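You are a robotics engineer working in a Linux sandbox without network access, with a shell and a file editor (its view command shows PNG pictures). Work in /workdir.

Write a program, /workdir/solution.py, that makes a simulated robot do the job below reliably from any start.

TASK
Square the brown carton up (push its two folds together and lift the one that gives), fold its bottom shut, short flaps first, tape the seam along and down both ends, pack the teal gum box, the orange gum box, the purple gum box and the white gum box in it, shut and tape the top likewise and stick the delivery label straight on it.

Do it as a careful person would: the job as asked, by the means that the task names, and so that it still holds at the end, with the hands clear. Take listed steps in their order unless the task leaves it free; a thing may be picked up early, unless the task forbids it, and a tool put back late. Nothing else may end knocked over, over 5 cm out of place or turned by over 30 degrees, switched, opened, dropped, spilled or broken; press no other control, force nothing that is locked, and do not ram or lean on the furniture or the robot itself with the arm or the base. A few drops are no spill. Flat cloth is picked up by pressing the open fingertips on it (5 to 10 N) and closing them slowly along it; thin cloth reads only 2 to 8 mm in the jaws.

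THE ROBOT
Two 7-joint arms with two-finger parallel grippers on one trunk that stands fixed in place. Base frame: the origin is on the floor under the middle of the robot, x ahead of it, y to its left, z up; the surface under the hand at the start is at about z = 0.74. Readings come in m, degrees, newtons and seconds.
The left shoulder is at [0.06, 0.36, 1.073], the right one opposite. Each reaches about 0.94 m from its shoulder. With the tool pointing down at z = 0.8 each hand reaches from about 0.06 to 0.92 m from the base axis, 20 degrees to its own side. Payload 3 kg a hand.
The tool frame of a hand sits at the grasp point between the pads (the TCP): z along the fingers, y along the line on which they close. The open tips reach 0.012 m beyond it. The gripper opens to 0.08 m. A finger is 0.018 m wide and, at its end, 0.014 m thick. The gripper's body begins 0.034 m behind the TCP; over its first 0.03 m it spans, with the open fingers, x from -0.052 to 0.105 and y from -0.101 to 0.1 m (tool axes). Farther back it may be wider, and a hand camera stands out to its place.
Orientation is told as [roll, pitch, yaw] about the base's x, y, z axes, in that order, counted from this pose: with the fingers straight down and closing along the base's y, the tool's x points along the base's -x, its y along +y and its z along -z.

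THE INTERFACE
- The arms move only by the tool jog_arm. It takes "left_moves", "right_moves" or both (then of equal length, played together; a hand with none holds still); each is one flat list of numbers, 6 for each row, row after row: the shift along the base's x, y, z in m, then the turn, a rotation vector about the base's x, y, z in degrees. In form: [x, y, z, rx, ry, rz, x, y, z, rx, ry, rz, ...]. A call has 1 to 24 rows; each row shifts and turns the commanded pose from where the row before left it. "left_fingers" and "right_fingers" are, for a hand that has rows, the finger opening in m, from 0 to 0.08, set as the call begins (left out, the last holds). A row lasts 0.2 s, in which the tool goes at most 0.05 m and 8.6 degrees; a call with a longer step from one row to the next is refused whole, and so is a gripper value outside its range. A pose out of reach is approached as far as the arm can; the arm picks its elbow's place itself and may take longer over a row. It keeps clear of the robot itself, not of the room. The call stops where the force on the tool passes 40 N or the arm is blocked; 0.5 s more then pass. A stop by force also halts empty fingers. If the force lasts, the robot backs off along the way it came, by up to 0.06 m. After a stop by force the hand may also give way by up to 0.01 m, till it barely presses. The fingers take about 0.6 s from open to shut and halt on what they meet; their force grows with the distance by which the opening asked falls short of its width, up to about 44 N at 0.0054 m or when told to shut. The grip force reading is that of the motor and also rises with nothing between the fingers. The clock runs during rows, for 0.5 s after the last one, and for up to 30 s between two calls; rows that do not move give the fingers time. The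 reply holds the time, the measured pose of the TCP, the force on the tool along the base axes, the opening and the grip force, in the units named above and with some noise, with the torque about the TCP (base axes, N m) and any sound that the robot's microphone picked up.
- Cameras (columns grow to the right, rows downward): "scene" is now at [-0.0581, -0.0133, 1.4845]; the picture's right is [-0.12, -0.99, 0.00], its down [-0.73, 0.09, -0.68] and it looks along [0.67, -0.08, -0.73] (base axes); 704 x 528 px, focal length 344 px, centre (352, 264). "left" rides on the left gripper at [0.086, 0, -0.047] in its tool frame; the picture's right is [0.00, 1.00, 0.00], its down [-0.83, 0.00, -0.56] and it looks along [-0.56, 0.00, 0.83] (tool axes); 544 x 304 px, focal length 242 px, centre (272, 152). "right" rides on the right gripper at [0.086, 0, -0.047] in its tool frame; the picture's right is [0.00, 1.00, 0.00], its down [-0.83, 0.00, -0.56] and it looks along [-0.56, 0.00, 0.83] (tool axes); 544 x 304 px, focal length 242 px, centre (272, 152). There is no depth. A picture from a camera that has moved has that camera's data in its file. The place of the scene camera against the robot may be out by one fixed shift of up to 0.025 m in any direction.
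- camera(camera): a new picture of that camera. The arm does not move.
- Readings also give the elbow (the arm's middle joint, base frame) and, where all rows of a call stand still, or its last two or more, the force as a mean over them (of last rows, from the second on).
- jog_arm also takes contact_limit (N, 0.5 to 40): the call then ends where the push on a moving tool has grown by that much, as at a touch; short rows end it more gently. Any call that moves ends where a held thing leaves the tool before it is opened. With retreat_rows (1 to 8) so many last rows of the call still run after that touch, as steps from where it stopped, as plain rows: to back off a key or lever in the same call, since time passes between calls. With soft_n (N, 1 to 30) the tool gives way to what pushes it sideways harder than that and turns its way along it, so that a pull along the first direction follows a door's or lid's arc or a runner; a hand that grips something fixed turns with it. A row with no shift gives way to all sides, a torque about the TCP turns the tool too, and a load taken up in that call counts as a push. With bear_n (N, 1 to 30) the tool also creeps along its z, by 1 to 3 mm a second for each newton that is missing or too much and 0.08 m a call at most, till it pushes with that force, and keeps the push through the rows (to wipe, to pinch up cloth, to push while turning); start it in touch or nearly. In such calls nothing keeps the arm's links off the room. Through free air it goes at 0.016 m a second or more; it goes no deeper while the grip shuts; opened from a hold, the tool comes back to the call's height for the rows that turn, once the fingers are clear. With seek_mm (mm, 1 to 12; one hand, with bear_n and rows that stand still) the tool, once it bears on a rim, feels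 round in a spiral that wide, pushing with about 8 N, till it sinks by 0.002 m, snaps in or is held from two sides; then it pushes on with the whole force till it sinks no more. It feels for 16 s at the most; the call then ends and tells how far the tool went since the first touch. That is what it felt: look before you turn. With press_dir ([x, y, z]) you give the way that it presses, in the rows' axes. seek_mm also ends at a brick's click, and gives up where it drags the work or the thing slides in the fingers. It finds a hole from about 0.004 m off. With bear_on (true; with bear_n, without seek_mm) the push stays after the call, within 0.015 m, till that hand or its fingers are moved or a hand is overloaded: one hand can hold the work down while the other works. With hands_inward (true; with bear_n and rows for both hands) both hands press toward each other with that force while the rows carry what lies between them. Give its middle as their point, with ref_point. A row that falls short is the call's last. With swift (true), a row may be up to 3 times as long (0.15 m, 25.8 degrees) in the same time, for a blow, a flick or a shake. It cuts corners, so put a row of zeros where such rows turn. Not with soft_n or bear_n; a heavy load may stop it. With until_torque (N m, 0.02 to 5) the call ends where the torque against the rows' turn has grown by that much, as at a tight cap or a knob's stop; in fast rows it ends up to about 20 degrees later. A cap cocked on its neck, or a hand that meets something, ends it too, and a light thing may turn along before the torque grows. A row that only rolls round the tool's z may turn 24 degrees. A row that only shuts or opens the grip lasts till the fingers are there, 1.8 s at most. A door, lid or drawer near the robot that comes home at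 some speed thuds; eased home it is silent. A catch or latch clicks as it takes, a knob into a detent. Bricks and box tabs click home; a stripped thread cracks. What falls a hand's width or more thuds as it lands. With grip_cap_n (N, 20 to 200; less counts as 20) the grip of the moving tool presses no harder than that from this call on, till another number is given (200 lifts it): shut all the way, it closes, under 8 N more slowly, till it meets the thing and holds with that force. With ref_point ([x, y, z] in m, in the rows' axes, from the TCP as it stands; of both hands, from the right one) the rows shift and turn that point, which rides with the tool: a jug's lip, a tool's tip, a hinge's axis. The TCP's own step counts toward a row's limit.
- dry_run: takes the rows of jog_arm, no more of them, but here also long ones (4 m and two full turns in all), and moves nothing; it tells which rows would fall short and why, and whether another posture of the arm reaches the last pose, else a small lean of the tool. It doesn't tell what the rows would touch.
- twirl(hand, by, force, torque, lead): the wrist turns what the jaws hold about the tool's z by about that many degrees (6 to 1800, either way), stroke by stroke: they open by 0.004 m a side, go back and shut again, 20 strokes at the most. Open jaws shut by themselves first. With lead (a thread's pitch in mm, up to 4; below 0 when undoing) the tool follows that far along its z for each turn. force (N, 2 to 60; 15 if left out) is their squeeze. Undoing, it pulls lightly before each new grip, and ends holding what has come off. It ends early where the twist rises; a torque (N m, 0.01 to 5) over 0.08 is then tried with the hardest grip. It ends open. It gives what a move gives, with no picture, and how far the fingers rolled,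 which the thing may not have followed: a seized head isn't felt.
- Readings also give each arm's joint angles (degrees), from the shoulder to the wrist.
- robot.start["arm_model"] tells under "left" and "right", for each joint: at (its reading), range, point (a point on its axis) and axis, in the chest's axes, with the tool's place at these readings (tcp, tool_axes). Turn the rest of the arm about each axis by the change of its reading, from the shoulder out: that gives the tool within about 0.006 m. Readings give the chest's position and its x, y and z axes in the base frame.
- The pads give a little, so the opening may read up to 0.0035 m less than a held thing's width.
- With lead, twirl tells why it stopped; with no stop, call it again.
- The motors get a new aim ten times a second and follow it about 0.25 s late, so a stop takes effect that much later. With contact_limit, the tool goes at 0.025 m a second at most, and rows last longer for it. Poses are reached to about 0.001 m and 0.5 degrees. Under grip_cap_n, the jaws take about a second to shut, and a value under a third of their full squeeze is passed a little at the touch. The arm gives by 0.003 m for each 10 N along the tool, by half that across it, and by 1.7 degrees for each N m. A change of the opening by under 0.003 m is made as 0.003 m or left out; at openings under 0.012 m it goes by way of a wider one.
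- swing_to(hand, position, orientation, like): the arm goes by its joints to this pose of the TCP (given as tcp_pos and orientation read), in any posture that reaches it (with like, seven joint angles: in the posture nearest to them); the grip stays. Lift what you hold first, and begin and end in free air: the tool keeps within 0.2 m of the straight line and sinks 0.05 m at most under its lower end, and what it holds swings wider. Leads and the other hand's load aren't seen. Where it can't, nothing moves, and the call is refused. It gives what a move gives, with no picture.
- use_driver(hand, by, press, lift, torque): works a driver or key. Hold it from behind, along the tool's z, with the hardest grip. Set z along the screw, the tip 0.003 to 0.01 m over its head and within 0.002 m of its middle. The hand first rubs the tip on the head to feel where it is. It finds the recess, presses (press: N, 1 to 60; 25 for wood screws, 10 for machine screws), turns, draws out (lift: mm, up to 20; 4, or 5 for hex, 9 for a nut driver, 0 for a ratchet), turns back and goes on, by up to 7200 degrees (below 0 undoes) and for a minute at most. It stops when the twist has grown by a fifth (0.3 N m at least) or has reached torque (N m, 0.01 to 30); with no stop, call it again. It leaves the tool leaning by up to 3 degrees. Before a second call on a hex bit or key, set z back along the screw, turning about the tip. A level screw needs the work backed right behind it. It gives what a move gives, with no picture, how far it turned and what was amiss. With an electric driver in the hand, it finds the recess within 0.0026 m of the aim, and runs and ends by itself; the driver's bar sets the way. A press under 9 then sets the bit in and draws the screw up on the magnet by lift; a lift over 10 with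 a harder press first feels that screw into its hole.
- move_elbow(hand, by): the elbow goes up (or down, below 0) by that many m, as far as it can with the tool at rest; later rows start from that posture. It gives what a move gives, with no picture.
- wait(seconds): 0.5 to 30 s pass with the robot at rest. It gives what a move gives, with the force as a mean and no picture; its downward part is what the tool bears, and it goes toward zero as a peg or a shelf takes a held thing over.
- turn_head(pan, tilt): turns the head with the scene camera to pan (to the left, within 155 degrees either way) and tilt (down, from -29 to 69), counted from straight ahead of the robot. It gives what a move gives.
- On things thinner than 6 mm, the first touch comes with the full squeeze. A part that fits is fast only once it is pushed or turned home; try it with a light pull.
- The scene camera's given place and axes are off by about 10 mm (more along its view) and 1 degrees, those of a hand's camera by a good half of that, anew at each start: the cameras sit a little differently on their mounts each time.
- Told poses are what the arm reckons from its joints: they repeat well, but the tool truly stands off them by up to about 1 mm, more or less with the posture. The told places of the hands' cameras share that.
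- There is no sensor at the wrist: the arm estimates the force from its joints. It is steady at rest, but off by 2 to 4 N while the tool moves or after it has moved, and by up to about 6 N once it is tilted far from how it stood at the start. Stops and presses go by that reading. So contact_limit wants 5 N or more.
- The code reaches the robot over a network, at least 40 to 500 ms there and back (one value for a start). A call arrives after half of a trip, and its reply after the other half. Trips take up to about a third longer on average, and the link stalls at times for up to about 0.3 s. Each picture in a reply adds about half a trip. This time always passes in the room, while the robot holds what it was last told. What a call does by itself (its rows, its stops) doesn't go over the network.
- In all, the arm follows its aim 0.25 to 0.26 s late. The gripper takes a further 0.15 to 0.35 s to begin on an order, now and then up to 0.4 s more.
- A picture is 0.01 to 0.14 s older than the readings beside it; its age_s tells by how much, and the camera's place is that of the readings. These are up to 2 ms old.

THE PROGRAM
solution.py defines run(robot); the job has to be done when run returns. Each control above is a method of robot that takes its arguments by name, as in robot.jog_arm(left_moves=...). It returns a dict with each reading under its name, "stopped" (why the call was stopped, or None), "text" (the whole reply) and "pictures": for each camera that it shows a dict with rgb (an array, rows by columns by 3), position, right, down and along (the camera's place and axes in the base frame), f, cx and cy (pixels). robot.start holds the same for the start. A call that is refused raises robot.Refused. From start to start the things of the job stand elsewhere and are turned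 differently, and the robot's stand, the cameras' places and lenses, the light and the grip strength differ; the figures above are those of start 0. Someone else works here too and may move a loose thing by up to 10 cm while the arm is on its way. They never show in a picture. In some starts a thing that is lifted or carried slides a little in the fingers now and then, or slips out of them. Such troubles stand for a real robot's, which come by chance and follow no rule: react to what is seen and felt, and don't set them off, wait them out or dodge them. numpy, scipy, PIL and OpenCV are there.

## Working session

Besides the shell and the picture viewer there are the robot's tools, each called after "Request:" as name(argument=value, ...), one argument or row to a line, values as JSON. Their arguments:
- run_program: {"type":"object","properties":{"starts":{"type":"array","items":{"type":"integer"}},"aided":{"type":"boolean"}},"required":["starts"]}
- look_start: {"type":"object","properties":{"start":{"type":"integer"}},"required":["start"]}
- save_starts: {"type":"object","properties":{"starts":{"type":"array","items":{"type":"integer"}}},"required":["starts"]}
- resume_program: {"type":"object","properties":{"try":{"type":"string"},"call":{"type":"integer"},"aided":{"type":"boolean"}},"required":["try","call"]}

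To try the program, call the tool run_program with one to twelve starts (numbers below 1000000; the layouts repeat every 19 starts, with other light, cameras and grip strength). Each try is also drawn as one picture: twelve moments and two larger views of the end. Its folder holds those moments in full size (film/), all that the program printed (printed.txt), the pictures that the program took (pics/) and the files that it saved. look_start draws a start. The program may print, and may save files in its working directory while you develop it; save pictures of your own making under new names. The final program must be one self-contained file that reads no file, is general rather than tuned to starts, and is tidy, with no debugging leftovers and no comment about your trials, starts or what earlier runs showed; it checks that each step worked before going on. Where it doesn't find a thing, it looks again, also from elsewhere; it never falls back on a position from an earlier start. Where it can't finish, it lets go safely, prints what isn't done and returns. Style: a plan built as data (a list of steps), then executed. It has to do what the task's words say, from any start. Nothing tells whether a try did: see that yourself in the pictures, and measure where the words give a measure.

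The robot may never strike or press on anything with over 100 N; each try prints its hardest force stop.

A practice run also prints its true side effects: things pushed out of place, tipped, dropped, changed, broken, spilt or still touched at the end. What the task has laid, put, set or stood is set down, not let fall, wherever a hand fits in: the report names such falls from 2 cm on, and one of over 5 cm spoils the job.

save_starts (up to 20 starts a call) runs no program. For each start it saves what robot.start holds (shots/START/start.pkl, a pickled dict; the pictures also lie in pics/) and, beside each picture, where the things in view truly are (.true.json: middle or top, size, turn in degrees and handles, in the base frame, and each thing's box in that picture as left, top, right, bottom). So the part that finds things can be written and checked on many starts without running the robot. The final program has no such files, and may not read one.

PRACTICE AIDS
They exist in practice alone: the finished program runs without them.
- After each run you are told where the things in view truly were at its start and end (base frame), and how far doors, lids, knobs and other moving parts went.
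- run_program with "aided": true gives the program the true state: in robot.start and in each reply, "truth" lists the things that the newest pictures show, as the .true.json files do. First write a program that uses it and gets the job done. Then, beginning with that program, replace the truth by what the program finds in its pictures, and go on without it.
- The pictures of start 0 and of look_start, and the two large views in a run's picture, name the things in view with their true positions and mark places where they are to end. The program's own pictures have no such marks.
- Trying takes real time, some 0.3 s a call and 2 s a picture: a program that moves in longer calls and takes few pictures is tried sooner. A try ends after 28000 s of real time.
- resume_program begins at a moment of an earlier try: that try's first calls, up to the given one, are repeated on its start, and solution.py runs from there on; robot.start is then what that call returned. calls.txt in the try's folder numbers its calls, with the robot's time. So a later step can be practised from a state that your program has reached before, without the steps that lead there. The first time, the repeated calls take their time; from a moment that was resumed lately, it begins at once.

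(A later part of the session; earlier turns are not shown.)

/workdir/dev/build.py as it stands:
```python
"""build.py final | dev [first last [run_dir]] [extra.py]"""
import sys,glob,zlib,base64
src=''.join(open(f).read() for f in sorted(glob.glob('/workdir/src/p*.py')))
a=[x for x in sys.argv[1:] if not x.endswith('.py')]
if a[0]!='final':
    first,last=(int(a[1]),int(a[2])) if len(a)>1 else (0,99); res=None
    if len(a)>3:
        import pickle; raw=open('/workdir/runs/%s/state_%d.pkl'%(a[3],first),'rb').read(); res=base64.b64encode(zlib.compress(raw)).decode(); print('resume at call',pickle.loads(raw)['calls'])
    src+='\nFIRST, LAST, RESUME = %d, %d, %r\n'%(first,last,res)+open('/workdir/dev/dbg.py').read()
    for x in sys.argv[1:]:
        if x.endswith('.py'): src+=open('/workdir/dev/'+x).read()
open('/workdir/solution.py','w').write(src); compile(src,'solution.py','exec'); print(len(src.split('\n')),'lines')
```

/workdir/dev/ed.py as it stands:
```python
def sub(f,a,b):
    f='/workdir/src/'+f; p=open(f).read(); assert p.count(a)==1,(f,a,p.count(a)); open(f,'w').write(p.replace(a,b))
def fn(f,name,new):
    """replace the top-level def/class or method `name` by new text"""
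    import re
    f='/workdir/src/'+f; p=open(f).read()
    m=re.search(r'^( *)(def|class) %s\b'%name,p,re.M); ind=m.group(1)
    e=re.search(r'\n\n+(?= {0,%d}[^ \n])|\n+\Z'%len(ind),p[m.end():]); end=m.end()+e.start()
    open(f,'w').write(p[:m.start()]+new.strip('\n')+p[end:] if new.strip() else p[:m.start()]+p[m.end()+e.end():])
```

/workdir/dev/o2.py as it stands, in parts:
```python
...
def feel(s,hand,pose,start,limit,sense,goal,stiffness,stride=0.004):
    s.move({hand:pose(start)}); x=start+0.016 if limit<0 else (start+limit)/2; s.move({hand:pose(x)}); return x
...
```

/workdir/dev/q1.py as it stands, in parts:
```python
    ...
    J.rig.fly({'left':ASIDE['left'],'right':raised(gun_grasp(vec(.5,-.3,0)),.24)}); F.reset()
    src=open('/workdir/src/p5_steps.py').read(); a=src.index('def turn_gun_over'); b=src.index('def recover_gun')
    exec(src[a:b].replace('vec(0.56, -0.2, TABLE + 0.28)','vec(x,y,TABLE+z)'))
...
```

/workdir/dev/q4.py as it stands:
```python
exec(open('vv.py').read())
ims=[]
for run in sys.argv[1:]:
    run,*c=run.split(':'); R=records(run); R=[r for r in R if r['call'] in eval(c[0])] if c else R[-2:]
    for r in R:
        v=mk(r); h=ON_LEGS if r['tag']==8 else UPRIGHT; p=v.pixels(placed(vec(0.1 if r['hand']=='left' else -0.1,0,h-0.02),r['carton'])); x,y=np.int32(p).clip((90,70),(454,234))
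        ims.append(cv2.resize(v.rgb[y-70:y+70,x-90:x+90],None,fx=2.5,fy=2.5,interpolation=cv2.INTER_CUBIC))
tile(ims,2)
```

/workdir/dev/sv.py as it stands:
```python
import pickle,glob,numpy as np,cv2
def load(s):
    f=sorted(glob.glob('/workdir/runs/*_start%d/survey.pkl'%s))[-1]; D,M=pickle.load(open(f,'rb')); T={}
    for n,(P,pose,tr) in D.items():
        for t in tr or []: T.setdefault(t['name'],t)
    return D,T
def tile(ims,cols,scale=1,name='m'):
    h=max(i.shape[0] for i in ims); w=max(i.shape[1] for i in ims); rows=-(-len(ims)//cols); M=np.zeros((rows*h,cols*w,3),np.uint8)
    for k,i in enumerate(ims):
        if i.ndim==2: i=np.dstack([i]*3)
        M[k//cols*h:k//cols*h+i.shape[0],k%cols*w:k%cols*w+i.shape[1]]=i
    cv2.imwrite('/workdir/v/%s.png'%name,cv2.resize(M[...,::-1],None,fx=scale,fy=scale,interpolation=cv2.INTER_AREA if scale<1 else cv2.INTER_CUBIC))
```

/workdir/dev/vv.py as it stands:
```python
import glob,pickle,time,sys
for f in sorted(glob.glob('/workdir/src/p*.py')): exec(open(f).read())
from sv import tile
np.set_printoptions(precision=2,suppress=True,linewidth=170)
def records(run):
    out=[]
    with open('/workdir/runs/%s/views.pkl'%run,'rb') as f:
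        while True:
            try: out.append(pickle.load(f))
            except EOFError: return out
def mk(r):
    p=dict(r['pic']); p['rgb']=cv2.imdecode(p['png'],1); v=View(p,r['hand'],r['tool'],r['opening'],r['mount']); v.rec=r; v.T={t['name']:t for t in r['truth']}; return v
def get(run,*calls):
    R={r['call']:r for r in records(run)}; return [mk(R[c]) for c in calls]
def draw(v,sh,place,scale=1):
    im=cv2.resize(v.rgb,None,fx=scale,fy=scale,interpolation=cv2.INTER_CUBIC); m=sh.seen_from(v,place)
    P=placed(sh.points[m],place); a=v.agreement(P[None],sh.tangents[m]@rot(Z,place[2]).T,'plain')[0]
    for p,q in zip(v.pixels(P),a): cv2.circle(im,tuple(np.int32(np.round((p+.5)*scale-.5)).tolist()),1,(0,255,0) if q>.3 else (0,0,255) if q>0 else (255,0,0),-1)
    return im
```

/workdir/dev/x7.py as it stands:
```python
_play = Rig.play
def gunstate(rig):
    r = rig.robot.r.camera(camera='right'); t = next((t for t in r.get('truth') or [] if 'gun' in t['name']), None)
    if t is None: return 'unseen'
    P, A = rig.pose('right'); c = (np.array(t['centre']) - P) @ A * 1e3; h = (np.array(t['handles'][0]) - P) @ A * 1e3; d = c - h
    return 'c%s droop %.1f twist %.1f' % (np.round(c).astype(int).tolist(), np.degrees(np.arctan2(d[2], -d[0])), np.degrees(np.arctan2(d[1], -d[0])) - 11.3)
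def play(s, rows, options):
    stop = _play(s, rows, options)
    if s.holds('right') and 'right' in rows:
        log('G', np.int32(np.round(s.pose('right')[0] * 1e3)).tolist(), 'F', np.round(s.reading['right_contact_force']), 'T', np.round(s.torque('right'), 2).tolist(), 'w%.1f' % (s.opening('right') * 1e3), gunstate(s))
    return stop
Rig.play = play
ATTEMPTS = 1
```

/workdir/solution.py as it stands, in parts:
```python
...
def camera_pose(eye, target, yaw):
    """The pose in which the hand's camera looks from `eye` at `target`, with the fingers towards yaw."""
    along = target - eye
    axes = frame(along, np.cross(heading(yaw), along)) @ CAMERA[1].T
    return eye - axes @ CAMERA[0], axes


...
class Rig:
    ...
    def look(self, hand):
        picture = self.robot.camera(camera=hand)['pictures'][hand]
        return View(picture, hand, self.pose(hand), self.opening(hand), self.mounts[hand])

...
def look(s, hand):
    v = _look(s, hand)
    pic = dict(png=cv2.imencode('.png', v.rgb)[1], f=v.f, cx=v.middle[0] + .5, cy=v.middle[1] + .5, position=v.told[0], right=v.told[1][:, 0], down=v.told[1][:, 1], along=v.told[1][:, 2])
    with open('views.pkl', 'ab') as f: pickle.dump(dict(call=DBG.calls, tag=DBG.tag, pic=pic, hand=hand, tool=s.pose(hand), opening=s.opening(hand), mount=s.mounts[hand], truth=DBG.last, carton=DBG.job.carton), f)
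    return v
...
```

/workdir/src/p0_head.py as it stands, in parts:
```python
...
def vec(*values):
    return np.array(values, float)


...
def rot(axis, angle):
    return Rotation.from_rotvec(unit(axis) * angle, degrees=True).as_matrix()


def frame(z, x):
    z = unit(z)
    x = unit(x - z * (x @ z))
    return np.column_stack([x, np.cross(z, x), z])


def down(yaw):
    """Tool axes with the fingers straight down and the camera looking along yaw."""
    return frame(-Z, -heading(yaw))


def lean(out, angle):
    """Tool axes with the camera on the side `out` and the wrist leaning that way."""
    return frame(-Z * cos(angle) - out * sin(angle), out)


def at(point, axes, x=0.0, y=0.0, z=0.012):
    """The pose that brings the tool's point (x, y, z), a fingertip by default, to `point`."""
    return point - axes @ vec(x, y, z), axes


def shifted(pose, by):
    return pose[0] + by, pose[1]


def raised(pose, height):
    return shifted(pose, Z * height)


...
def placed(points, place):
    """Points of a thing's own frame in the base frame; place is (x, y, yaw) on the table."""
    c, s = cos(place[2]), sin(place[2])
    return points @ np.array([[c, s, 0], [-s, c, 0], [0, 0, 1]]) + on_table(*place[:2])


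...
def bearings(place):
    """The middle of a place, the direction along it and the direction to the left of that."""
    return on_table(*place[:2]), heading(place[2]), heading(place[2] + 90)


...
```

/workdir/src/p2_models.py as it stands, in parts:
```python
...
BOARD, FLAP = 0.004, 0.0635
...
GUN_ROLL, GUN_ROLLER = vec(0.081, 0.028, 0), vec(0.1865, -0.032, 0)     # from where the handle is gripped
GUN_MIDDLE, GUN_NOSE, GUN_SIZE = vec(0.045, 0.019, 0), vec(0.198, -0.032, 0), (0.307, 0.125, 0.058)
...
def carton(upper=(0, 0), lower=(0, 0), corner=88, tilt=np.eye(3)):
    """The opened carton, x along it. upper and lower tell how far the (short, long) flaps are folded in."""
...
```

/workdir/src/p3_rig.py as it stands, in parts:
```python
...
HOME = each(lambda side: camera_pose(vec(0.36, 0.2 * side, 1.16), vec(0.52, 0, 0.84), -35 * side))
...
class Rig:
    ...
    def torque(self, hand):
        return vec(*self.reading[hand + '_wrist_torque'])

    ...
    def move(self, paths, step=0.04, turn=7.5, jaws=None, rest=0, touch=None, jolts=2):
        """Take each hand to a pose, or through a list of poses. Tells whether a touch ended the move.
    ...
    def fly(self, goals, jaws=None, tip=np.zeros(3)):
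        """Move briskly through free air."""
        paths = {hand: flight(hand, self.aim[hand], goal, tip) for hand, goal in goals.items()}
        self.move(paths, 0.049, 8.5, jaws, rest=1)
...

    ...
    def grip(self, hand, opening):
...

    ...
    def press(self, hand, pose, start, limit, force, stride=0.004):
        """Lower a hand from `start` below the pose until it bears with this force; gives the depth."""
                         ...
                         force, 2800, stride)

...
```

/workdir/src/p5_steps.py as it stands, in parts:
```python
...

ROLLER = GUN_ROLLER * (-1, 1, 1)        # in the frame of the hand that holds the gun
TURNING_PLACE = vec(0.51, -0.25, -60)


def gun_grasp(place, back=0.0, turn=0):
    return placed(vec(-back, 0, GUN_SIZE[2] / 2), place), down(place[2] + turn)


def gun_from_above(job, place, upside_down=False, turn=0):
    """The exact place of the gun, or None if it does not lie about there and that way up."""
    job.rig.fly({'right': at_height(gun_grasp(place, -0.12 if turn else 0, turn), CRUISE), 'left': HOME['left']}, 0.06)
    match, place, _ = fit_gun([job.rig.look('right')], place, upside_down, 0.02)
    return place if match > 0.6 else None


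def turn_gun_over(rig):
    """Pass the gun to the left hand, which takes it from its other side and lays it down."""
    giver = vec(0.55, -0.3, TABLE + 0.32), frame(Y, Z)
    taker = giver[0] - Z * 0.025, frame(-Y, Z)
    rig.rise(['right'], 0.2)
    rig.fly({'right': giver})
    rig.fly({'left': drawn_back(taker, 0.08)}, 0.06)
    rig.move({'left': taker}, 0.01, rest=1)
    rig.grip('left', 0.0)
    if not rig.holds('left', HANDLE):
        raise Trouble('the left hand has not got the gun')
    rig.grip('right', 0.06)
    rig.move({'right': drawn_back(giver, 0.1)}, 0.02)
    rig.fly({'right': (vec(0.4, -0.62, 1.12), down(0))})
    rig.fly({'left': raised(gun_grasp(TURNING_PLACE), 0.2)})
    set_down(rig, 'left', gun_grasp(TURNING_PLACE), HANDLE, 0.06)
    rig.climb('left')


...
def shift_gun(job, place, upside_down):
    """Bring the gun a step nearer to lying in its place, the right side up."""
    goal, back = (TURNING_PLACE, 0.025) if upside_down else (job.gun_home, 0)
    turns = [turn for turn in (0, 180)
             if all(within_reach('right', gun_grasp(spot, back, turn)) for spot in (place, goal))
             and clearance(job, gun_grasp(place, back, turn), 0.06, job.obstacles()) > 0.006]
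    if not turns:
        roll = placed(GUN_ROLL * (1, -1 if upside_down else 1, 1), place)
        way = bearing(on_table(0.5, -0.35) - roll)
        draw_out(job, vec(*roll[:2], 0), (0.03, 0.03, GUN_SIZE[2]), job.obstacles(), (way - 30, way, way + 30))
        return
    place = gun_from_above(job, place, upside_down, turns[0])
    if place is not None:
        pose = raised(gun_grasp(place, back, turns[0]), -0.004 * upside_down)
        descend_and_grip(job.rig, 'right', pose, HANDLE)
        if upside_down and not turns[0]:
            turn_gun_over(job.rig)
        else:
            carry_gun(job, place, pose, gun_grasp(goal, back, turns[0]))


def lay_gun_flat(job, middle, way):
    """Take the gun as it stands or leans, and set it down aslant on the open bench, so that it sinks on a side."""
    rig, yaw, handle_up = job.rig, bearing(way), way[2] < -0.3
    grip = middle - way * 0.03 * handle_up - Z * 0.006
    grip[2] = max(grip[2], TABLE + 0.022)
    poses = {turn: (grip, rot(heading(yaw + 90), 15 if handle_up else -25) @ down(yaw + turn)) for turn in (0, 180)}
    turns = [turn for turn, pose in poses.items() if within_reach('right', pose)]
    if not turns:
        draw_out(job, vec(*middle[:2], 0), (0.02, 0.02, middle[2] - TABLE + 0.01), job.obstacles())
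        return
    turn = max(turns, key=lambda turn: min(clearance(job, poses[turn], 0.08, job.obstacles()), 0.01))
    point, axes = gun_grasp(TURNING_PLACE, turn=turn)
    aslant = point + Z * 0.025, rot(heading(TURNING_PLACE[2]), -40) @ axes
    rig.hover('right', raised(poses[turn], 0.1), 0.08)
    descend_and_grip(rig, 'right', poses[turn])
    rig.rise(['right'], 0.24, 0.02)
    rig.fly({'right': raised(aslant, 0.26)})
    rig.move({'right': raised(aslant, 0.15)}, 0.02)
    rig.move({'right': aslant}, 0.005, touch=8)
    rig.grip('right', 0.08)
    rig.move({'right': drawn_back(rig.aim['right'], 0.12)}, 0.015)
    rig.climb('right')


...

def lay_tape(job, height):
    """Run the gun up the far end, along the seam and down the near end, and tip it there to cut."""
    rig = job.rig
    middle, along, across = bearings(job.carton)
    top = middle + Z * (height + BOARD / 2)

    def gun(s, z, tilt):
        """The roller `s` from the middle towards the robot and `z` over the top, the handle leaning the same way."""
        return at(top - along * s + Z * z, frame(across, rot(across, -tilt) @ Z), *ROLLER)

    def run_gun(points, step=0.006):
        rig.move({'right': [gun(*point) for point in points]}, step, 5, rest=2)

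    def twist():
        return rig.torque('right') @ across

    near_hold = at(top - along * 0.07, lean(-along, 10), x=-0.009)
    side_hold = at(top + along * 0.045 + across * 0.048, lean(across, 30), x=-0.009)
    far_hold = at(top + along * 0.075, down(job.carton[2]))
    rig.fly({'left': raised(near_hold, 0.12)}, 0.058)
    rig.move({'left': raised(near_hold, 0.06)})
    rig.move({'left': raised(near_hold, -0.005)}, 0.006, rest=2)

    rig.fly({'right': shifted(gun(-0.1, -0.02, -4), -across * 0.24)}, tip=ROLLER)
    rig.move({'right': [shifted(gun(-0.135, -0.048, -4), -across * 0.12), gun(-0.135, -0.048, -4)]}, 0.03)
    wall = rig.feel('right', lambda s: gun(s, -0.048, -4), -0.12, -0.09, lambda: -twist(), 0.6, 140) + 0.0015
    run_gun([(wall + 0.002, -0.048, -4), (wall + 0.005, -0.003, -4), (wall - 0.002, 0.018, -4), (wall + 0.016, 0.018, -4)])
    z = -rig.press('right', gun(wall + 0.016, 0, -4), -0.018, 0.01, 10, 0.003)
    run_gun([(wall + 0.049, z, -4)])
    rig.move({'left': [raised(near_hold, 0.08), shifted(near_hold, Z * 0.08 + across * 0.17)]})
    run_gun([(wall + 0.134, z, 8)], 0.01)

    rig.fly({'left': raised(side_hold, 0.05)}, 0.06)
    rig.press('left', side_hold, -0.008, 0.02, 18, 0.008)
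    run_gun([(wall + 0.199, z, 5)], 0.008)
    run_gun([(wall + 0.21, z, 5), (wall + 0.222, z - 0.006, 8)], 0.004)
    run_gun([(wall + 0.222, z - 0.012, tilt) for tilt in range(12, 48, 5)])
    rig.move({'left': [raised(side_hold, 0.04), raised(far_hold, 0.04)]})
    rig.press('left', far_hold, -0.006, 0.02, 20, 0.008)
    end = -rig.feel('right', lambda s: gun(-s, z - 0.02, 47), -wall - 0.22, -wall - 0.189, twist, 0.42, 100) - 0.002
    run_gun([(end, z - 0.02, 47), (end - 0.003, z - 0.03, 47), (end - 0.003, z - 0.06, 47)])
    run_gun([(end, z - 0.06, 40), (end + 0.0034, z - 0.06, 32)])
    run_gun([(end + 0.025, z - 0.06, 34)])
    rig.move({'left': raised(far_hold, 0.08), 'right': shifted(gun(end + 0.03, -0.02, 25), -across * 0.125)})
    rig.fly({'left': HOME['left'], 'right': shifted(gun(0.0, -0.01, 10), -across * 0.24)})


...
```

```bash
cd /workdir/dev; cat > e_tmp.py <<'EOF'
from ed import *
sub('p5_steps.py',"""ROLLER = GUN_ROLLER * (-1, 1, 1)        # in the frame of the hand that holds the gun
""","""GRIP = 0.012                                        # along the gun, as near to its head as the fingers fit
ROLLER = (GUN_ROLLER - X * GRIP) * (-1, 1, 1)       # in the frame of the hand that holds the gun
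""")
fn('p5_steps.py','gun_grasp','''
def gun_grasp(place, grip=GRIP, turn=0):
    return placed(vec(grip, 0, GUN_SIZE[2] / 2), place), down(place[2] + turn)
''')
sub('p5_steps.py',"gun_grasp(place, -0.12 if turn else 0, turn)","gun_grasp(place, 0.12 if turn else 0, turn)")
sub('p5_steps.py',"goal, back = (TURNING_PLACE, 0.025) if upside_down else (job.gun_home, 0)","goal, grip = (TURNING_PLACE, -0.025) if upside_down else (job.gun_home, GRIP)")
p=open('/workdir/src/p5_steps.py').read().replace(", back, turn",", grip, turn").replace("gun_grasp(TURNING_PLACE)","gun_grasp(TURNING_PLACE, 0)").replace("gun_grasp(TURNING_PLACE, turn=turn)","gun_grasp(TURNING_PLACE, 0, turn)"); open('/workdir/src/p5_steps.py','w').write(p)
fn('p5_steps.py','lay_tape','''
def lay_tape(job, height):
    """Run the gun up the far end, along the seam and down the near end, and tip it there to cut.

    On the ends the handle pries the fingers apart. The hand wrings against that, the more the weaker its grip.
    """
    rig = job.rig
    middle, along, across = bearings(job.carton)
    top = middle + Z * (height + BOARD / 2)
    weak = np.interp(rig.reading['right_grasp_force'], (22, 36), (1, 0))

    def gun(s, z, tilt, wring=0.0):
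        """The roller `s` from the middle towards the robot and `z` over the top, the handle leaning the same way."""
        point, axes = at(top - along * s + Z * z, frame(across, rot(across, -tilt) @ Z), *ROLLER)
        return point, rot(across, -wring) @ axes

    def run_gun(points, step=0.006):
        rig.move({'right': [gun(*point) for point in points]}, step, 5, rest=2)

    def twist():
        return rig.torque('right') @ across

    near_hold = at(top - along * 0.07, lean(-along, 10), x=-0.009)
    side_hold = at(top + along * 0.045 + across * 0.048, lean(across, 30), x=-0.009)
    far_hold = at(top + along * 0.075, down(job.carton[2]))
    rig.fly({'left': raised(near_hold, 0.12)}, 0.058)
    rig.move({'left': raised(near_hold, 0.06)})
    rig.move({'left': raised(near_hold, -0.005)}, 0.006, rest=2)

    rig.fly({'right': shifted(gun(-0.1, -0.02, 10), -across * 0.24)}, tip=ROLLER)
    rig.move({'right': [shifted(gun(-0.135, -0.048, 10), -across * 0.12), gun(-0.135, -0.048, 10)]}, 0.03)
    wall = rig.feel('right', lambda s: gun(s, -0.048, 10), -0.12, -0.09, lambda: -twist(), 0.45, 140) + 0.0025
    run_gun([(wall, -0.048, 10, -0.5 - 1.5 * weak), (wall, -0.003, 10, -1.5 - 7.5 * weak),
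             (wall - 0.002, -0.003, 10), (wall - 0.004, 0.026, 4), (wall + 0.016, 0.026, -4)])
    z = -rig.press('right', gun(wall + 0.016, 0, -4), -0.022, 0.01, 10, 0.003)
    run_gun([(wall + 0.049, z, -4)])
    rig.move({'left': [raised(near_hold, 0.08), shifted(near_hold, Z * 0.08 + across * 0.17)]})
    run_gun([(wall + 0.134, z, 8)], 0.01)

    rig.fly({'left': raised(side_hold, 0.05)}, 0.06)
    rig.press('left', side_hold, -0.008, 0.02, 18, 0.008)
    run_gun([(wall + 0.199, z, 5)], 0.008)
    run_gun([(wall + 0.21, z, 5), (wall + 0.222, z - 0.006, 8)], 0.004)
    run_gun([(wall + 0.222, z - 0.012, tilt) for tilt in range(12, 48, 5)])
    rig.move({'left': [raised(side_hold, 0.04), raised(far_hold, 0.04)]})
    rig.press('left', far_hold, -0.006, 0.02, 20, 0.008)
    end = -rig.feel('right', lambda s: gun(-s, z - 0.02, 47), -wall - 0.22, -wall - 0.189, twist, 0.3, 100) - 0.003
    run_gun([(end, z - 0.02, 47, 1 + 5 * weak), (end, z - 0.06, 47, 2 + 14 * weak)])
    run_gun([(end, z - 0.06, 40, 1 + 14 * weak), (end + 0.0034, z - 0.06, 32, 14 * weak)])
    run_gun([(end + 0.025, z - 0.06, 34)])
    rig.move({'left': raised(far_hold, 0.08), 'right': shifted(gun(end + 0.03, -0.02, 25), -across * 0.125)})
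    rig.fly({'left': HOME['left'], 'right': shifted(gun(0.0, -0.01, 10), -across * 0.24)})
''')
EOF
python3 e_tmp.py; python3 o2.py '[0,9]' 8,19 | grep tape; python3 build.py dev 8 9 050_start33 x7.py; sed -i 's/-d\[0\])) - 11.3)/-d[0])) - 10.5)/' x7.py
```

```text
8 tape the bott  err   0 tab   63 arms   41 obst   82 | L j4:20 j6 28 | R j4:7 j6 25
19 tape the top  err   0 tab   63 arms   41 obst   61 | L j4:17 j6 20 | R j4:9 j6 25
8 tape the bott  err   0 tab   63 arms   41 obst  176 | L j4:20 j6 28 | R j4:7 j6 23
19 tape the top  err   0 tab   63 arms   41 obst  169 | L j4:17 j6 20 | R j4:10 j6 23
resume at call 147
1836 lines
```

Request:
resume_program(
  try="050_start33",
  call=147,
  aided=true,
)

```text
start 33: the program ran to its end; ended at 518 s after 96 calls; force stops 0; side effects: none; picture: runs/053_start33/film.png
truly, at the start (base frame, m): brown carton middle [0.556, -0.103, 0.742], turned -78.0 degrees; teal gum box middle [0.56, 0.111, 0.758], turned -51.0 degrees; brown carton inside top [0.515, -0.112, 0.806], turned -78.0 degrees; orange gum box middle [0.689, 0.175, 0.758], turned 62.0 degrees; purple gum box middle [0.672, 0.269, 0.758], turned 65.0 degrees; white gum box middle [0.44, 0.262, 0.758], turned 14.0 degrees; delivery label middle [0.791, 0.141, 0.815], turned -92.0 degrees; white lead middle [0.591, 0.38, 0.743]; brown carton back top flap middle [0.661, -0.209, 0.75], turned to 0.0 degrees (shut 90.0, open 0.0); brown carton front top flap middle [0.634, -0.087, 0.742], turned to 0.0 degrees (shut 90.0, open 0.0); brown carton left top flap middle [0.624, -0.055, 0.748], turned to 0.0 degrees (shut 90.0, open 0.0); brown carton back wall middle [0.582, -0.225, 0.75], turned to 178.0 degrees (shut 90.0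, open 0.0); white plug middle [0.709, 0.332, 0.746], turned -90.0 degrees; brown carton left wall middle [0.549, -0.071, 0.748], turned to 2.0 degrees (shut 90.0, open 0.0); white plug middle [0.709, 0.428, 0.746], turned -90.0 degrees; carton leaflet middle [0.925, -0.15, 0.873], turned -90.0 degrees
truly, at the end (base frame, m): brown carton middle [0.524, 0.067, 0.851], turned -175.0 degrees; teal gum box middle [0.46, 0.39, 0.758], turned 180.0 degrees; brown carton inside top [0.53, 0.003, 0.894], turned -175.0 degrees; orange gum box middle [0.46, 0.289, 0.758], turned 0.0 degrees; purple gum box middle [0.461, 0.589, 0.758], turned 0.0 degrees; white gum box middle [0.46, 0.49, 0.758], turned 0.0 degrees; delivery label middle [0.791, 0.141, 0.815], turned -92.0 degrees; brown carton left bottom flap middle [0.591, 0.01, 0.896], turned to 90.1 degrees (shut 90.0, open 0.0); brown carton right bottom flap middle [0.462, -0.004, 0.896], turned to 90.3 degrees (shut 90.0, open 0.0); brown carton front bottom flap middle [0.527, 0.035, 0.899], turned to 90.4 degrees (shut 90.0, open 0.0); brown carton left wall middle [0.623, 0.011, 0.851], turned to 86.9 degrees (shut 90.0, open 0.0); brown carton right wall middle [0.43, -0.006, 0.851], turned to 86.9 degrees (shut 90.0, open 0.0); brown carton back bottom flap middle [0.526, -0.03, 0.899], turned to 90.3 degrees (shut 90.0, open 0.0); brown carton back wall middle [0.529, -0.062, 0.851], turned to 93.1 degrees (shut 90.0, open 0.0); brown carton left top flap middle [0.623, 0.011, 0.775], turned to 0.0 degrees (shut 90.0, open 0.0); brown carton right top flap middle [0.43, -0.006, 0.775], turned to -0.0 degrees (shut 90.0, open 0.0)
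truly, parts that move: brown carton back top flap turns from 90 (shut) to 0 (open) degrees: 0 at the start, 0 to 1 on the way, 1 at the end; brown carton front top flap turns from 90 (shut) to 0 (open) degrees: 0 at the start, -0.4 to 1.4 on the way, 0.3 at the end; brown carton left top flap turns from 90 (shut) to 0 (open) degrees: 0 at the start, 0 to 0 on the way, 0 at the end; brown carton back wall turns from 90 (shut) to 0 (open) degrees: 178 at the start, 93.1 to 178 on the way, 93.1 at the end; brown carton left wall turns from 90 (shut) to 0 (open) degrees: 2 at the start, 2 to 86.9 on the way, 86.9 at the end; brown carton front bottom flap turns from 90 (shut) to 0 (open) degrees: 48.3 at the start, 48.3 to 90.4 on the way, 90.4 at the end; brown carton back bottom flap turns from 90 (shut) to 0 (open) degrees: 49.3 at the start, 49.3 to 90.4 on the way, 90.3 at the end; brown carton right bottom flap turns from 90 (shut) to 0 (open) degrees: 90.4 at the start, 90.3 to 90.4 on the way, 90.3 at the end
The carton is packed, taped and labelled.
```

```bash
cd /workdir/dev; ./G; python3 q4.py $(ls ../runs | tail -1)
```

```text
20:10:39
149|0    sight bottom taped 0.52  bottom shut 0.60 [525.8,2.0,4.3] | C[0.525,0.066,0.851] y-175.0 t90 bbf=49 bw=93 fbf=48 lbf=90 lw=87 rbf=90 rw=87
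154 [631,-433,769] F [-1,-0,0] T [0.0,-0.54,0.14] w22.0 c[-33,17,1] d0.2 t-1.2
155 [610,-356,928] F [-1,-2,-6] T [0.49,-0.04,0.04] w22.0 c[-33,17,0] d0.3 t-0.7
156 [610,-356,988] F [-1,-1,-6] T [0.54,0.04,0.01] w22.0 c[-33,17,0] d0.0 t-1.0
160 [645,-229,1059] F [-1,-3,-7] T [0.41,0.12,0.05] w22.0 c[-33,17,1] d0.3 t-0.8
161 [662,12,1030] F [-1,-2,-6] T [0.32,0.1,0.08] w22.0 c[-32,18,2] d0.2 t-0.5
162 [647,11,1030] F [ 2,-2,-8] T [0.58,0.04,0.3] w22.0 c[-32,18,0] d0.2 t-0.6
163 [644,11,1031] F [ 0,-2,-7] T [0.61,0.08,0.17] w22.0 c[-33,17,0] d0.2 t-0.6
164 [640,10,1031] F [-0,-3,-7] T [0.51,0.07,0.05] w22.0 c[-32,17,0] d0.2 t-0.6
165 [638,10,1031] F [ 0,-3,-7] T [0.51,-0.22,-0.07] w22.0 c[-33,17,1] d0.2 t-1.0
166 [636,10,1031] F [ 2,-4,-7] T [0.46,-0.42,-0.04] w22.0 c[-33,17,0] d0.2 t-0.8
167 [659,12,1099] F [-1,-3,-6] T [0.29,-0.06,0.1] w22.0 c[-35,18,0] d-0.7 t-1.2
168 [660,13,1095] F [-2,-3,-4] T [0.21,-0.04,0.05] w22.0 c[-35,18,0] d-0.6 t-0.6
169 [660,12,1092] F [-0,-3,-4] T [0.16,-0.05,0.12] w22.0 c[-35,18,0] d-0.6 t-0.7
170 [659,12,1090] F [ 0,-3,-5] T [0.2,-0.03,0.13] w22.0 c[-35,17,0] d-0.6 t-0.6
171 [659,12,1087] F [ 1,-3,-3] T [0.28,0.0,0.16] w22.0 c[-35,17,0] d-0.7 t-0.5
172 [660,12,1087] F [ 1,-3,3] T [0.19,0.18,0.14] w22.0 c[-35,17,0] d-0.6 t-1.0
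173 [660,12,1086] F [ 1,-3,6] T [0.16,0.24,0.15] w22.0 c[-35,17,0] d-0.6 t-0.9
174 [627,10,1086] F [ 1,-2,5] T [0.57,0.35,0.01] w22.0 c[-35,17,1] d-0.4 t-1.0
176 [507,0,1092] F [ 1,-2,9] T [0.27,-0.15,0.17] w22.0 c[-35,17,0] d-0.3 t-0.9
181 [451,-3,1092] F [ 1,-1,9] T [0.4,0.04,0.08] w22.0 c[-35,17,0] d-0.4 t-1.3
182 [419,-6,1086] F [ 2,-2,9] T [0.43,-0.51,0.08] w22.3 c[-34,18,0] d-0.9 t0.2
183 [305,-15,1040] F [-1,-2,-6] T [0.47,0.3,0.09] w22.0 c[-35,17,0] d-1.0 t-0.7
184 [305,-15,1040] F [-1,-2,-6] T [0.44,0.29,0.09] w22.0 c[-35,17,0] d-0.9 t-0.7
191 [307,-15,1032] F [-1,-3,-5] T [0.25,0.25,0.1] w22.0 c[-35,18,0] d-0.9 t-0.7
192 [310,-14,1032] F [-3,-2,-6] T [0.38,0.53,0.08] w22.0 c[-35,18,-1] d-1.0 t-1.1
193 [311,-14,992] F [-6,-2,-6] T [0.43,0.89,0.1] w27.4 c[-41,8,-1] d-1.8 t-14.9
194 [348,-12,1016] F [-6,-4,-2] T [0.16,0.51,-0.02] w27.4 c[-41,8,-1] d-2.4 t-15.2
195 [323,-14,1012] F [-0,-4,-5] T [0.32,0.26,0.15] w23.4 c[-42,14,-1] d-1.9 t-5.2
196 [354,-137,1052] F [-1,-3,-6] T [0.37,0.21,-0.04] w22.0 c[-41,17,0] d-1.6 t-1.4
197 [546,-238,1068] F [-1,-3,-6] T [0.46,0.09,-0.01] w22.0 c[-41,17,-1] d-2.2 t-0.9
198 [510,-432,839] F [-1,-1,-3] T [0.12,0.03,0.04] w22.0 c[-41,17,0] d-1.2 t-0.7
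199 [631,-433,799] F [-1,-1,-4] T [0.07,-0.08,-0.02] w22.0 c[-40,17,0] d-1.4 t-0.3
200 [630,-433,770] F [-1,0,-2] T [0.09,0.17,-0.14] w22.0 c[-41,17,1] d-0.1 t-1.0
207|510    sight bottom taped 0.53 [526.3,2.9,4.9] bottom shut 0.39  | C[0.524,0.067,0.851] y-175.0 t90 bbf=90 bw=93 fbf=90 lbf=90 lw=87 rbf=90 rw=87
210|517    TAPE [100,100,100,100,100]
```

View /workdir/v/m.png

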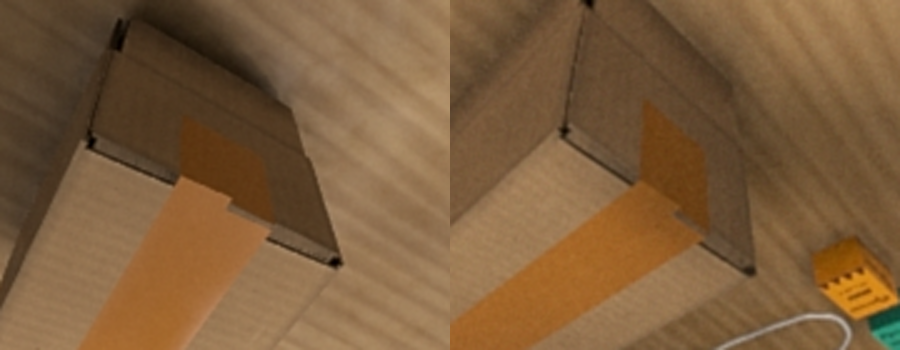

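```bash
cd /workdir/dev
echo "ATTEMPTS = 1" > x8.py; python3 build.py dev 8 9 050_start33 x8.py; python3 - <<'EOF'
p=open('/workdir/solution.py').read()
a="""    run_gun([(end, z - 0.06, 40, 1 + 14 * weak), (end + 0.0034, z - 0.06, 32, 14 * weak)])
    run_gun([(end + 0.025, z - 0.06, 34)])
    rig.move({'left': raised(far_hold, 0.08), 'right': shifted(gun(end + 0.03, -0.02, 25), -across * 0.125)})
"""
assert a in p
p=p.replace(a,"""    run_gun([(end + 0.02, z - 0.06, 50)])
    rig.move({'left': raised(far_hold, 0.1)})
    rig.fly({'left': camera_pose(top + across * 0.2 - along * 0.14 + Z * 0.06, top - along * 0.11 - Z * 0.03, -90)}); rig.look('left')
    rig.move({'right': shifted(gun(end + 0.03, -0.02, 45), -across * 0.125)}); rig.look('left')
""")
open('/workdir/solution.py','w').write(p)
EOF
```

```text
resume at call 147
1824 lines
```

Request:
resume_program(
  try="050_start33",
  call=147,
  aided=true,
)

```text
start 33: the program ran to its end; ended at 503 s after 66 calls; force stops 0; side effects: none; picture: runs/054_start33/film.png
truly, at the start (base frame, m): brown carton middle [0.556, -0.103, 0.742], turned -78.0 degrees; teal gum box middle [0.56, 0.111, 0.758], turned -51.0 degrees; brown carton inside top [0.515, -0.112, 0.806], turned -78.0 degrees; orange gum box middle [0.689, 0.175, 0.758], turned 62.0 degrees; purple gum box middle [0.672, 0.269, 0.758], turned 65.0 degrees; white gum box middle [0.44, 0.262, 0.758], turned 14.0 degrees; delivery label middle [0.791, 0.141, 0.815], turned -92.0 degrees; white lead middle [0.591, 0.38, 0.743]; brown carton back top flap middle [0.661, -0.209, 0.75], turned to 0.0 degrees (shut 90.0, open 0.0); brown carton front top flap middle [0.634, -0.087, 0.742], turned to 0.0 degrees (shut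 90.0, open 0.0); brown carton left top flap middle [0.624, -0.055, 0.748], turned to 0.0 degrees (shut 90.0, open 0.0); brown carton back wall middle [0.582, -0.225, 0.75], turned to 178.0 degrees (shut 90.0, open 0.0); white plug middle [0.709, 0.332, 0.746], turned -90.0 degrees; brown carton left wall middle [0.549, -0.071, 0.748], turned to 2.0 degrees (shut 90.0, open 0.0); white plug middle [0.709, 0.428, 0.746], turned -90.0 degrees; carton leaflet middle [0.925, -0.15, 0.873], turned -90.0 degrees
truly, at the end (base frame, m): brown carton middle [0.525, 0.066, 0.851], turned -175.0 degrees; teal gum box middle [0.46, 0.39, 0.758], turned 180.0 degrees; brown carton inside top [0.53, 0.002, 0.894], turned -175.0 degrees; orange gum box middle [0.46, 0.289, 0.758], turned 0.0 degrees; purple gum box middle [0.461, 0.589, 0.758], turned 0.0 degrees; white gum box middle [0.46, 0.49, 0.758], turned 0.0 degrees; delivery label middle [0.791, 0.141, 0.815], turned -92.0 degrees; brown carton left bottom flap middle [0.592, 0.009, 0.896], turned to 90.1 degrees (shut 90.0, open 0.0); brown carton right bottom flap middle [0.462, -0.005, 0.896], turned to 90.3 degrees (shut 90.0, open 0.0); brown carton front bottom flap middle [0.527, 0.034, 0.899], turned to 90.4 degrees (shut 90.0, open 0.0); brown carton left wall middle [0.623, 0.01, 0.851], turned to 86.9 degrees (shut 90.0, open 0.0); brown carton right wall middle [0.43, -0.007, 0.851], turned to 86.9 degrees (shut 90.0, open 0.0); brown carton back bottom flap middle [0.526, -0.031, 0.899], turned to 90.3 degrees (shut 90.0, open 0.0); brown carton back wall middle [0.529, -0.063, 0.851], turned to 93.1 degrees (shut 90.0, open 0.0); brown carton left top flap middle [0.623, 0.01, 0.775], turned to 0.0 degrees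 (shut 90.0, open 0.0); brown carton right top flap middle [0.43, -0.006, 0.775], turned to -0.0 degrees (shut 90.0, open 0.0)
truly, parts that move: brown carton back top flap turns from 90 (shut) to 0 (open) degrees: 0 at the start, 0 to 0 on the way, 0 at the end; brown carton front top flap turns from 90 (shut) to 0 (open) degrees: 0 at the start, -0.6 to 1 on the way, -0.2 at the end; brown carton left top flap turns from 90 (shut) to 0 (open) degrees: 0 at the start, 0 to 0 on the way, 0 at the end; brown carton back wall turns from 90 (shut) to 0 (open) degrees: 178 at the start, 93.1 to 178 on the way, 93.1 at the end; brown carton left wall turns from 90 (shut) to 0 (open) degrees: 2 at the start, 2 to 86.9 on the way, 86.9 at the end; brown carton front bottom flap turns from 90 (shut) to 0 (open) degrees: 48.3 at the start, 48.3 to 90.4 on the way, 90.4 at the end; brown carton back bottom flap turns from 90 (shut) to 0 (open) degrees: 49.3 at the start, 49.3 to 90.4 on the way, 90.3 at the end; brown carton right bottom flap turns from 90 (shut) to 0 (open) degrees: 90.4 at the start, 90.3 to 90.4 on the way, 90.3 at the end
The carton is packed, taped and labelled.
```

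```bash
cd /workdir/dev; ./G; cat > q5.py <<'EOF'
exec(open('vv.py').read())
R=records(sys.argv[1]); R=eval('R['+sys.argv[2]+']'); print([(r['call'],r['hand']) for r in R]); tile([mk(r).rgb for r in R],2,float(sys.argv[3]) if len(sys.argv)>3 else 1)
print([t['name'] for r in R for t in r['truth'] if 'tape' in t['name']])
EOF
python3 q5.py $(ls ../runs | tail -1) 3:
```

```text
20:16:27
149|0    sight bottom taped 0.51  bottom shut 0.60 [525.9,2.1,4.4] | C[0.525,0.066,0.851] y-175.0 t90 bbf=49 bw=93 fbf=48 lbf=90 lw=87 rbf=90 rw=87
210|496    sight bottom taped 0.53 [526.3,1.7,4.4] bottom shut 0.39  | C[0.525,0.066,0.851] y-175.0 t90 bbf=90 bw=93 fbf=90 lbf=90 lw=87 rbf=90 rw=87
213|502    TAPE [100,100,100,100,100]
[(197, 'left'), (199, 'left'), (207, 'right'), (209, 'left'), (210, 'right'), (212, 'left'), (213, 'right')]
['red tape gun', 'red tape gun', 'red tape gun']
```

View /workdir/v/m.png

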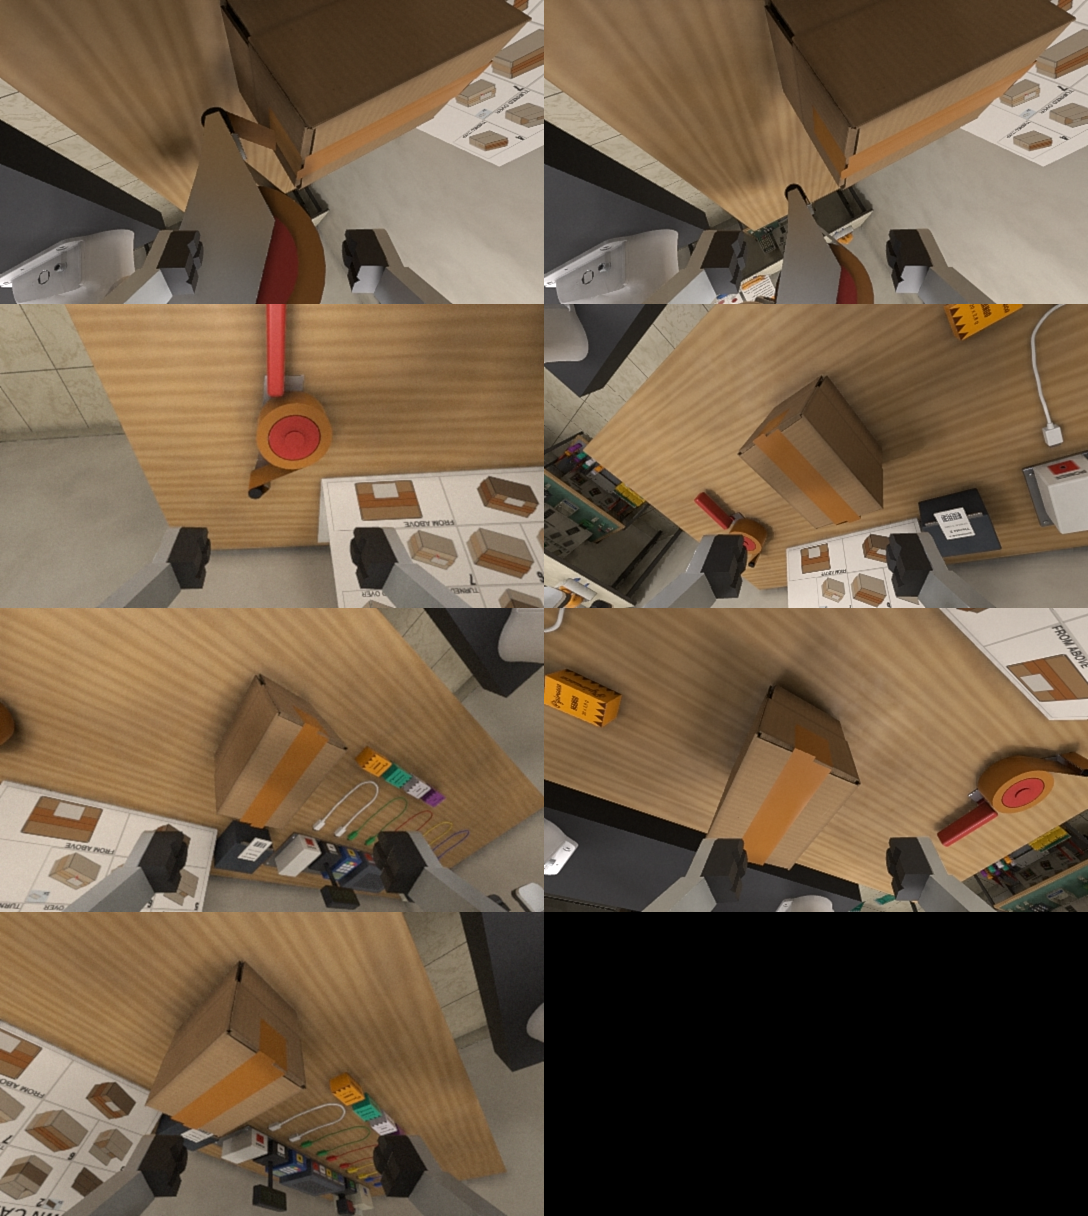

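```bash
cd /workdir/dev; cat > cutpatch.py <<'EOF'
p=open('/workdir/solution.py').read()
a="""    rig.move({'left': raised(far_hold, 0.08), 'right': shifted(gun(end + 0.03, -0.02, 25), -across * 0.125)})
"""
assert a in p
p=p.replace(a,"""    rig.move({'left': raised(far_hold, 0.1)})
    rig.fly({'left': camera_pose(top + across * 0.24 - along * 0.14 + Z * 0.06, top - along * 0.11 - Z * 0.03, -90)}); rig.look('left')
    rig.move({'right': shifted(gun(end + 0.03, -0.02, 25), -across * 0.125)})
""")
open('/workdir/solution.py','w').write(p)
EOF
python3 build.py dev 8 9 050_start33 x8.py; python3 cutpatch.py
```

```text
resume at call 147
1824 lines
```

Request:
resume_program(
  try="050_start33",
  call=147,
  aided=true,
)

```text
start 33: the program ran to its end; ended at 508 s after 68 calls; force stops 0; side effects: none; picture: runs/055_start33/film.png
truly, at the start (base frame, m): brown carton middle [0.556, -0.103, 0.742], turned -78.0 degrees; teal gum box middle [0.56, 0.111, 0.758], turned -51.0 degrees; brown carton inside top [0.515, -0.112, 0.806], turned -78.0 degrees; orange gum box middle [0.689, 0.175, 0.758], turned 62.0 degrees; purple gum box middle [0.672, 0.269, 0.758], turned 65.0 degrees; white gum box middle [0.44, 0.262, 0.758], turned 14.0 degrees; delivery label middle [0.791, 0.141, 0.815], turned -92.0 degrees; white lead middle [0.591, 0.38, 0.743]; brown carton back top flap middle [0.661, -0.209, 0.75], turned to 0.0 degrees (shut 90.0, open 0.0); brown carton front top flap middle [0.634, -0.087, 0.742], turned to 0.0 degrees (shut 90.0, open 0.0); brown carton left top flap middle [0.624, -0.055, 0.748], turned to 0.0 degrees (shut 90.0, open 0.0); brown carton back wall middle [0.582, -0.225, 0.75], turned to 178.0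 degrees (shut 90.0, open 0.0); white plug middle [0.709, 0.332, 0.746], turned -90.0 degrees; brown carton left wall middle [0.549, -0.071, 0.748], turned to 2.0 degrees (shut 90.0, open 0.0); white plug middle [0.709, 0.428, 0.746], turned -90.0 degrees; carton leaflet middle [0.925, -0.15, 0.873], turned -90.0 degrees
truly, at the end (base frame, m): brown carton middle [0.525, 0.065, 0.851], turned -175.0 degrees; teal gum box middle [0.46, 0.39, 0.758], turned 180.0 degrees; brown carton inside top [0.531, 0.001, 0.894], turned -175.0 degrees; orange gum box middle [0.46, 0.289, 0.758], turned 0.0 degrees; purple gum box middle [0.461, 0.589, 0.758], turned 0.0 degrees; white gum box middle [0.46, 0.49, 0.758], turned 0.0 degrees; delivery label middle [0.791, 0.141, 0.815], turned -92.0 degrees; brown carton left bottom flap middle [0.592, 0.008, 0.896], turned to 90.1 degrees (shut 90.0, open 0.0); brown carton right bottom flap middle [0.463, -0.006, 0.896], turned to 90.3 degrees (shut 90.0, open 0.0); brown carton front bottom flap middle [0.528, 0.033, 0.899], turned to 90.4 degrees (shut 90.0, open 0.0); brown carton left wall middle [0.624, 0.009, 0.851], turned to 86.9 degrees (shut 90.0, open 0.0); brown carton right wall middle [0.431, -0.008, 0.851], turned to 86.9 degrees (shut 90.0, open 0.0); brown carton back bottom flap middle [0.527, -0.032, 0.899], turned to 90.4 degrees (shut 90.0, open 0.0); brown carton back wall middle [0.53, -0.064, 0.851], turned to 93.1 degrees (shut 90.0, open 0.0); brown carton left top flap middle [0.624, 0.009, 0.775], turned to 0.0 degrees (shut 90.0, open 0.0); brown carton right top flap middle [0.431, -0.007, 0.775], turned to -0.0 degrees (shut 90.0, open 0.0)
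truly, parts that move: brown carton back top flap turns from 90 (shut) to 0 (open) degrees: 0 at the start, 0 to 0 on the way, 0 at the end; brown carton front top flap turns from 90 (shut) to 0 (open) degrees: 0 at the start, -0.5 to 1 on the way, -0.1 at the end; brown carton left top flap turns from 90 (shut) to 0 (open) degrees: 0 at the start, 0 to 0 on the way, 0 at the end; brown carton back wall turns from 90 (shut) to 0 (open) degrees: 178 at the start, 93.1 to 178 on the way, 93.1 at the end; brown carton left wall turns from 90 (shut) to 0 (open) degrees: 2 at the start, 2 to 86.9 on the way, 86.9 at the end; brown carton front bottom flap turns from 90 (shut) to 0 (open) degrees: 48.3 at the start, 48.3 to 90.4 on the way, 90.4 at the end; brown carton back bottom flap turns from 90 (shut) to 0 (open) degrees: 49.3 at the start, 49.3 to 90.4 on the way, 90.4 at the end; brown carton right bottom flap turns from 90 (shut) to 0 (open) degrees: 90.4 at the start, 90.3 to 90.4 on the way, 90.3 at the end
The carton is packed, taped and labelled.
```

```bash
cd /workdir/dev; ./G; python3 q5.py $(ls ../runs | tail -1) 3:4 1.3
```

```text
20:22:46
149|0    sight bottom taped 0.51  bottom shut 0.60 [525.9,2.1,4.4] | C[0.525,0.066,0.851] y-175.0 t90 bbf=49 bw=93 fbf=48 lbf=90 lw=87 rbf=90 rw=87
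212|501    sight bottom taped 0.51 [526.8,0.8,4.9] bottom shut 0.38  | C[0.525,0.065,0.851] y-175.0 t90 bbf=90 bw=93 fbf=90 lbf=90 lw=87 rbf=90 rw=87
215|507    TAPE [100,100,100,100,100]
[(200, 'left')]
['red tape gun']
```

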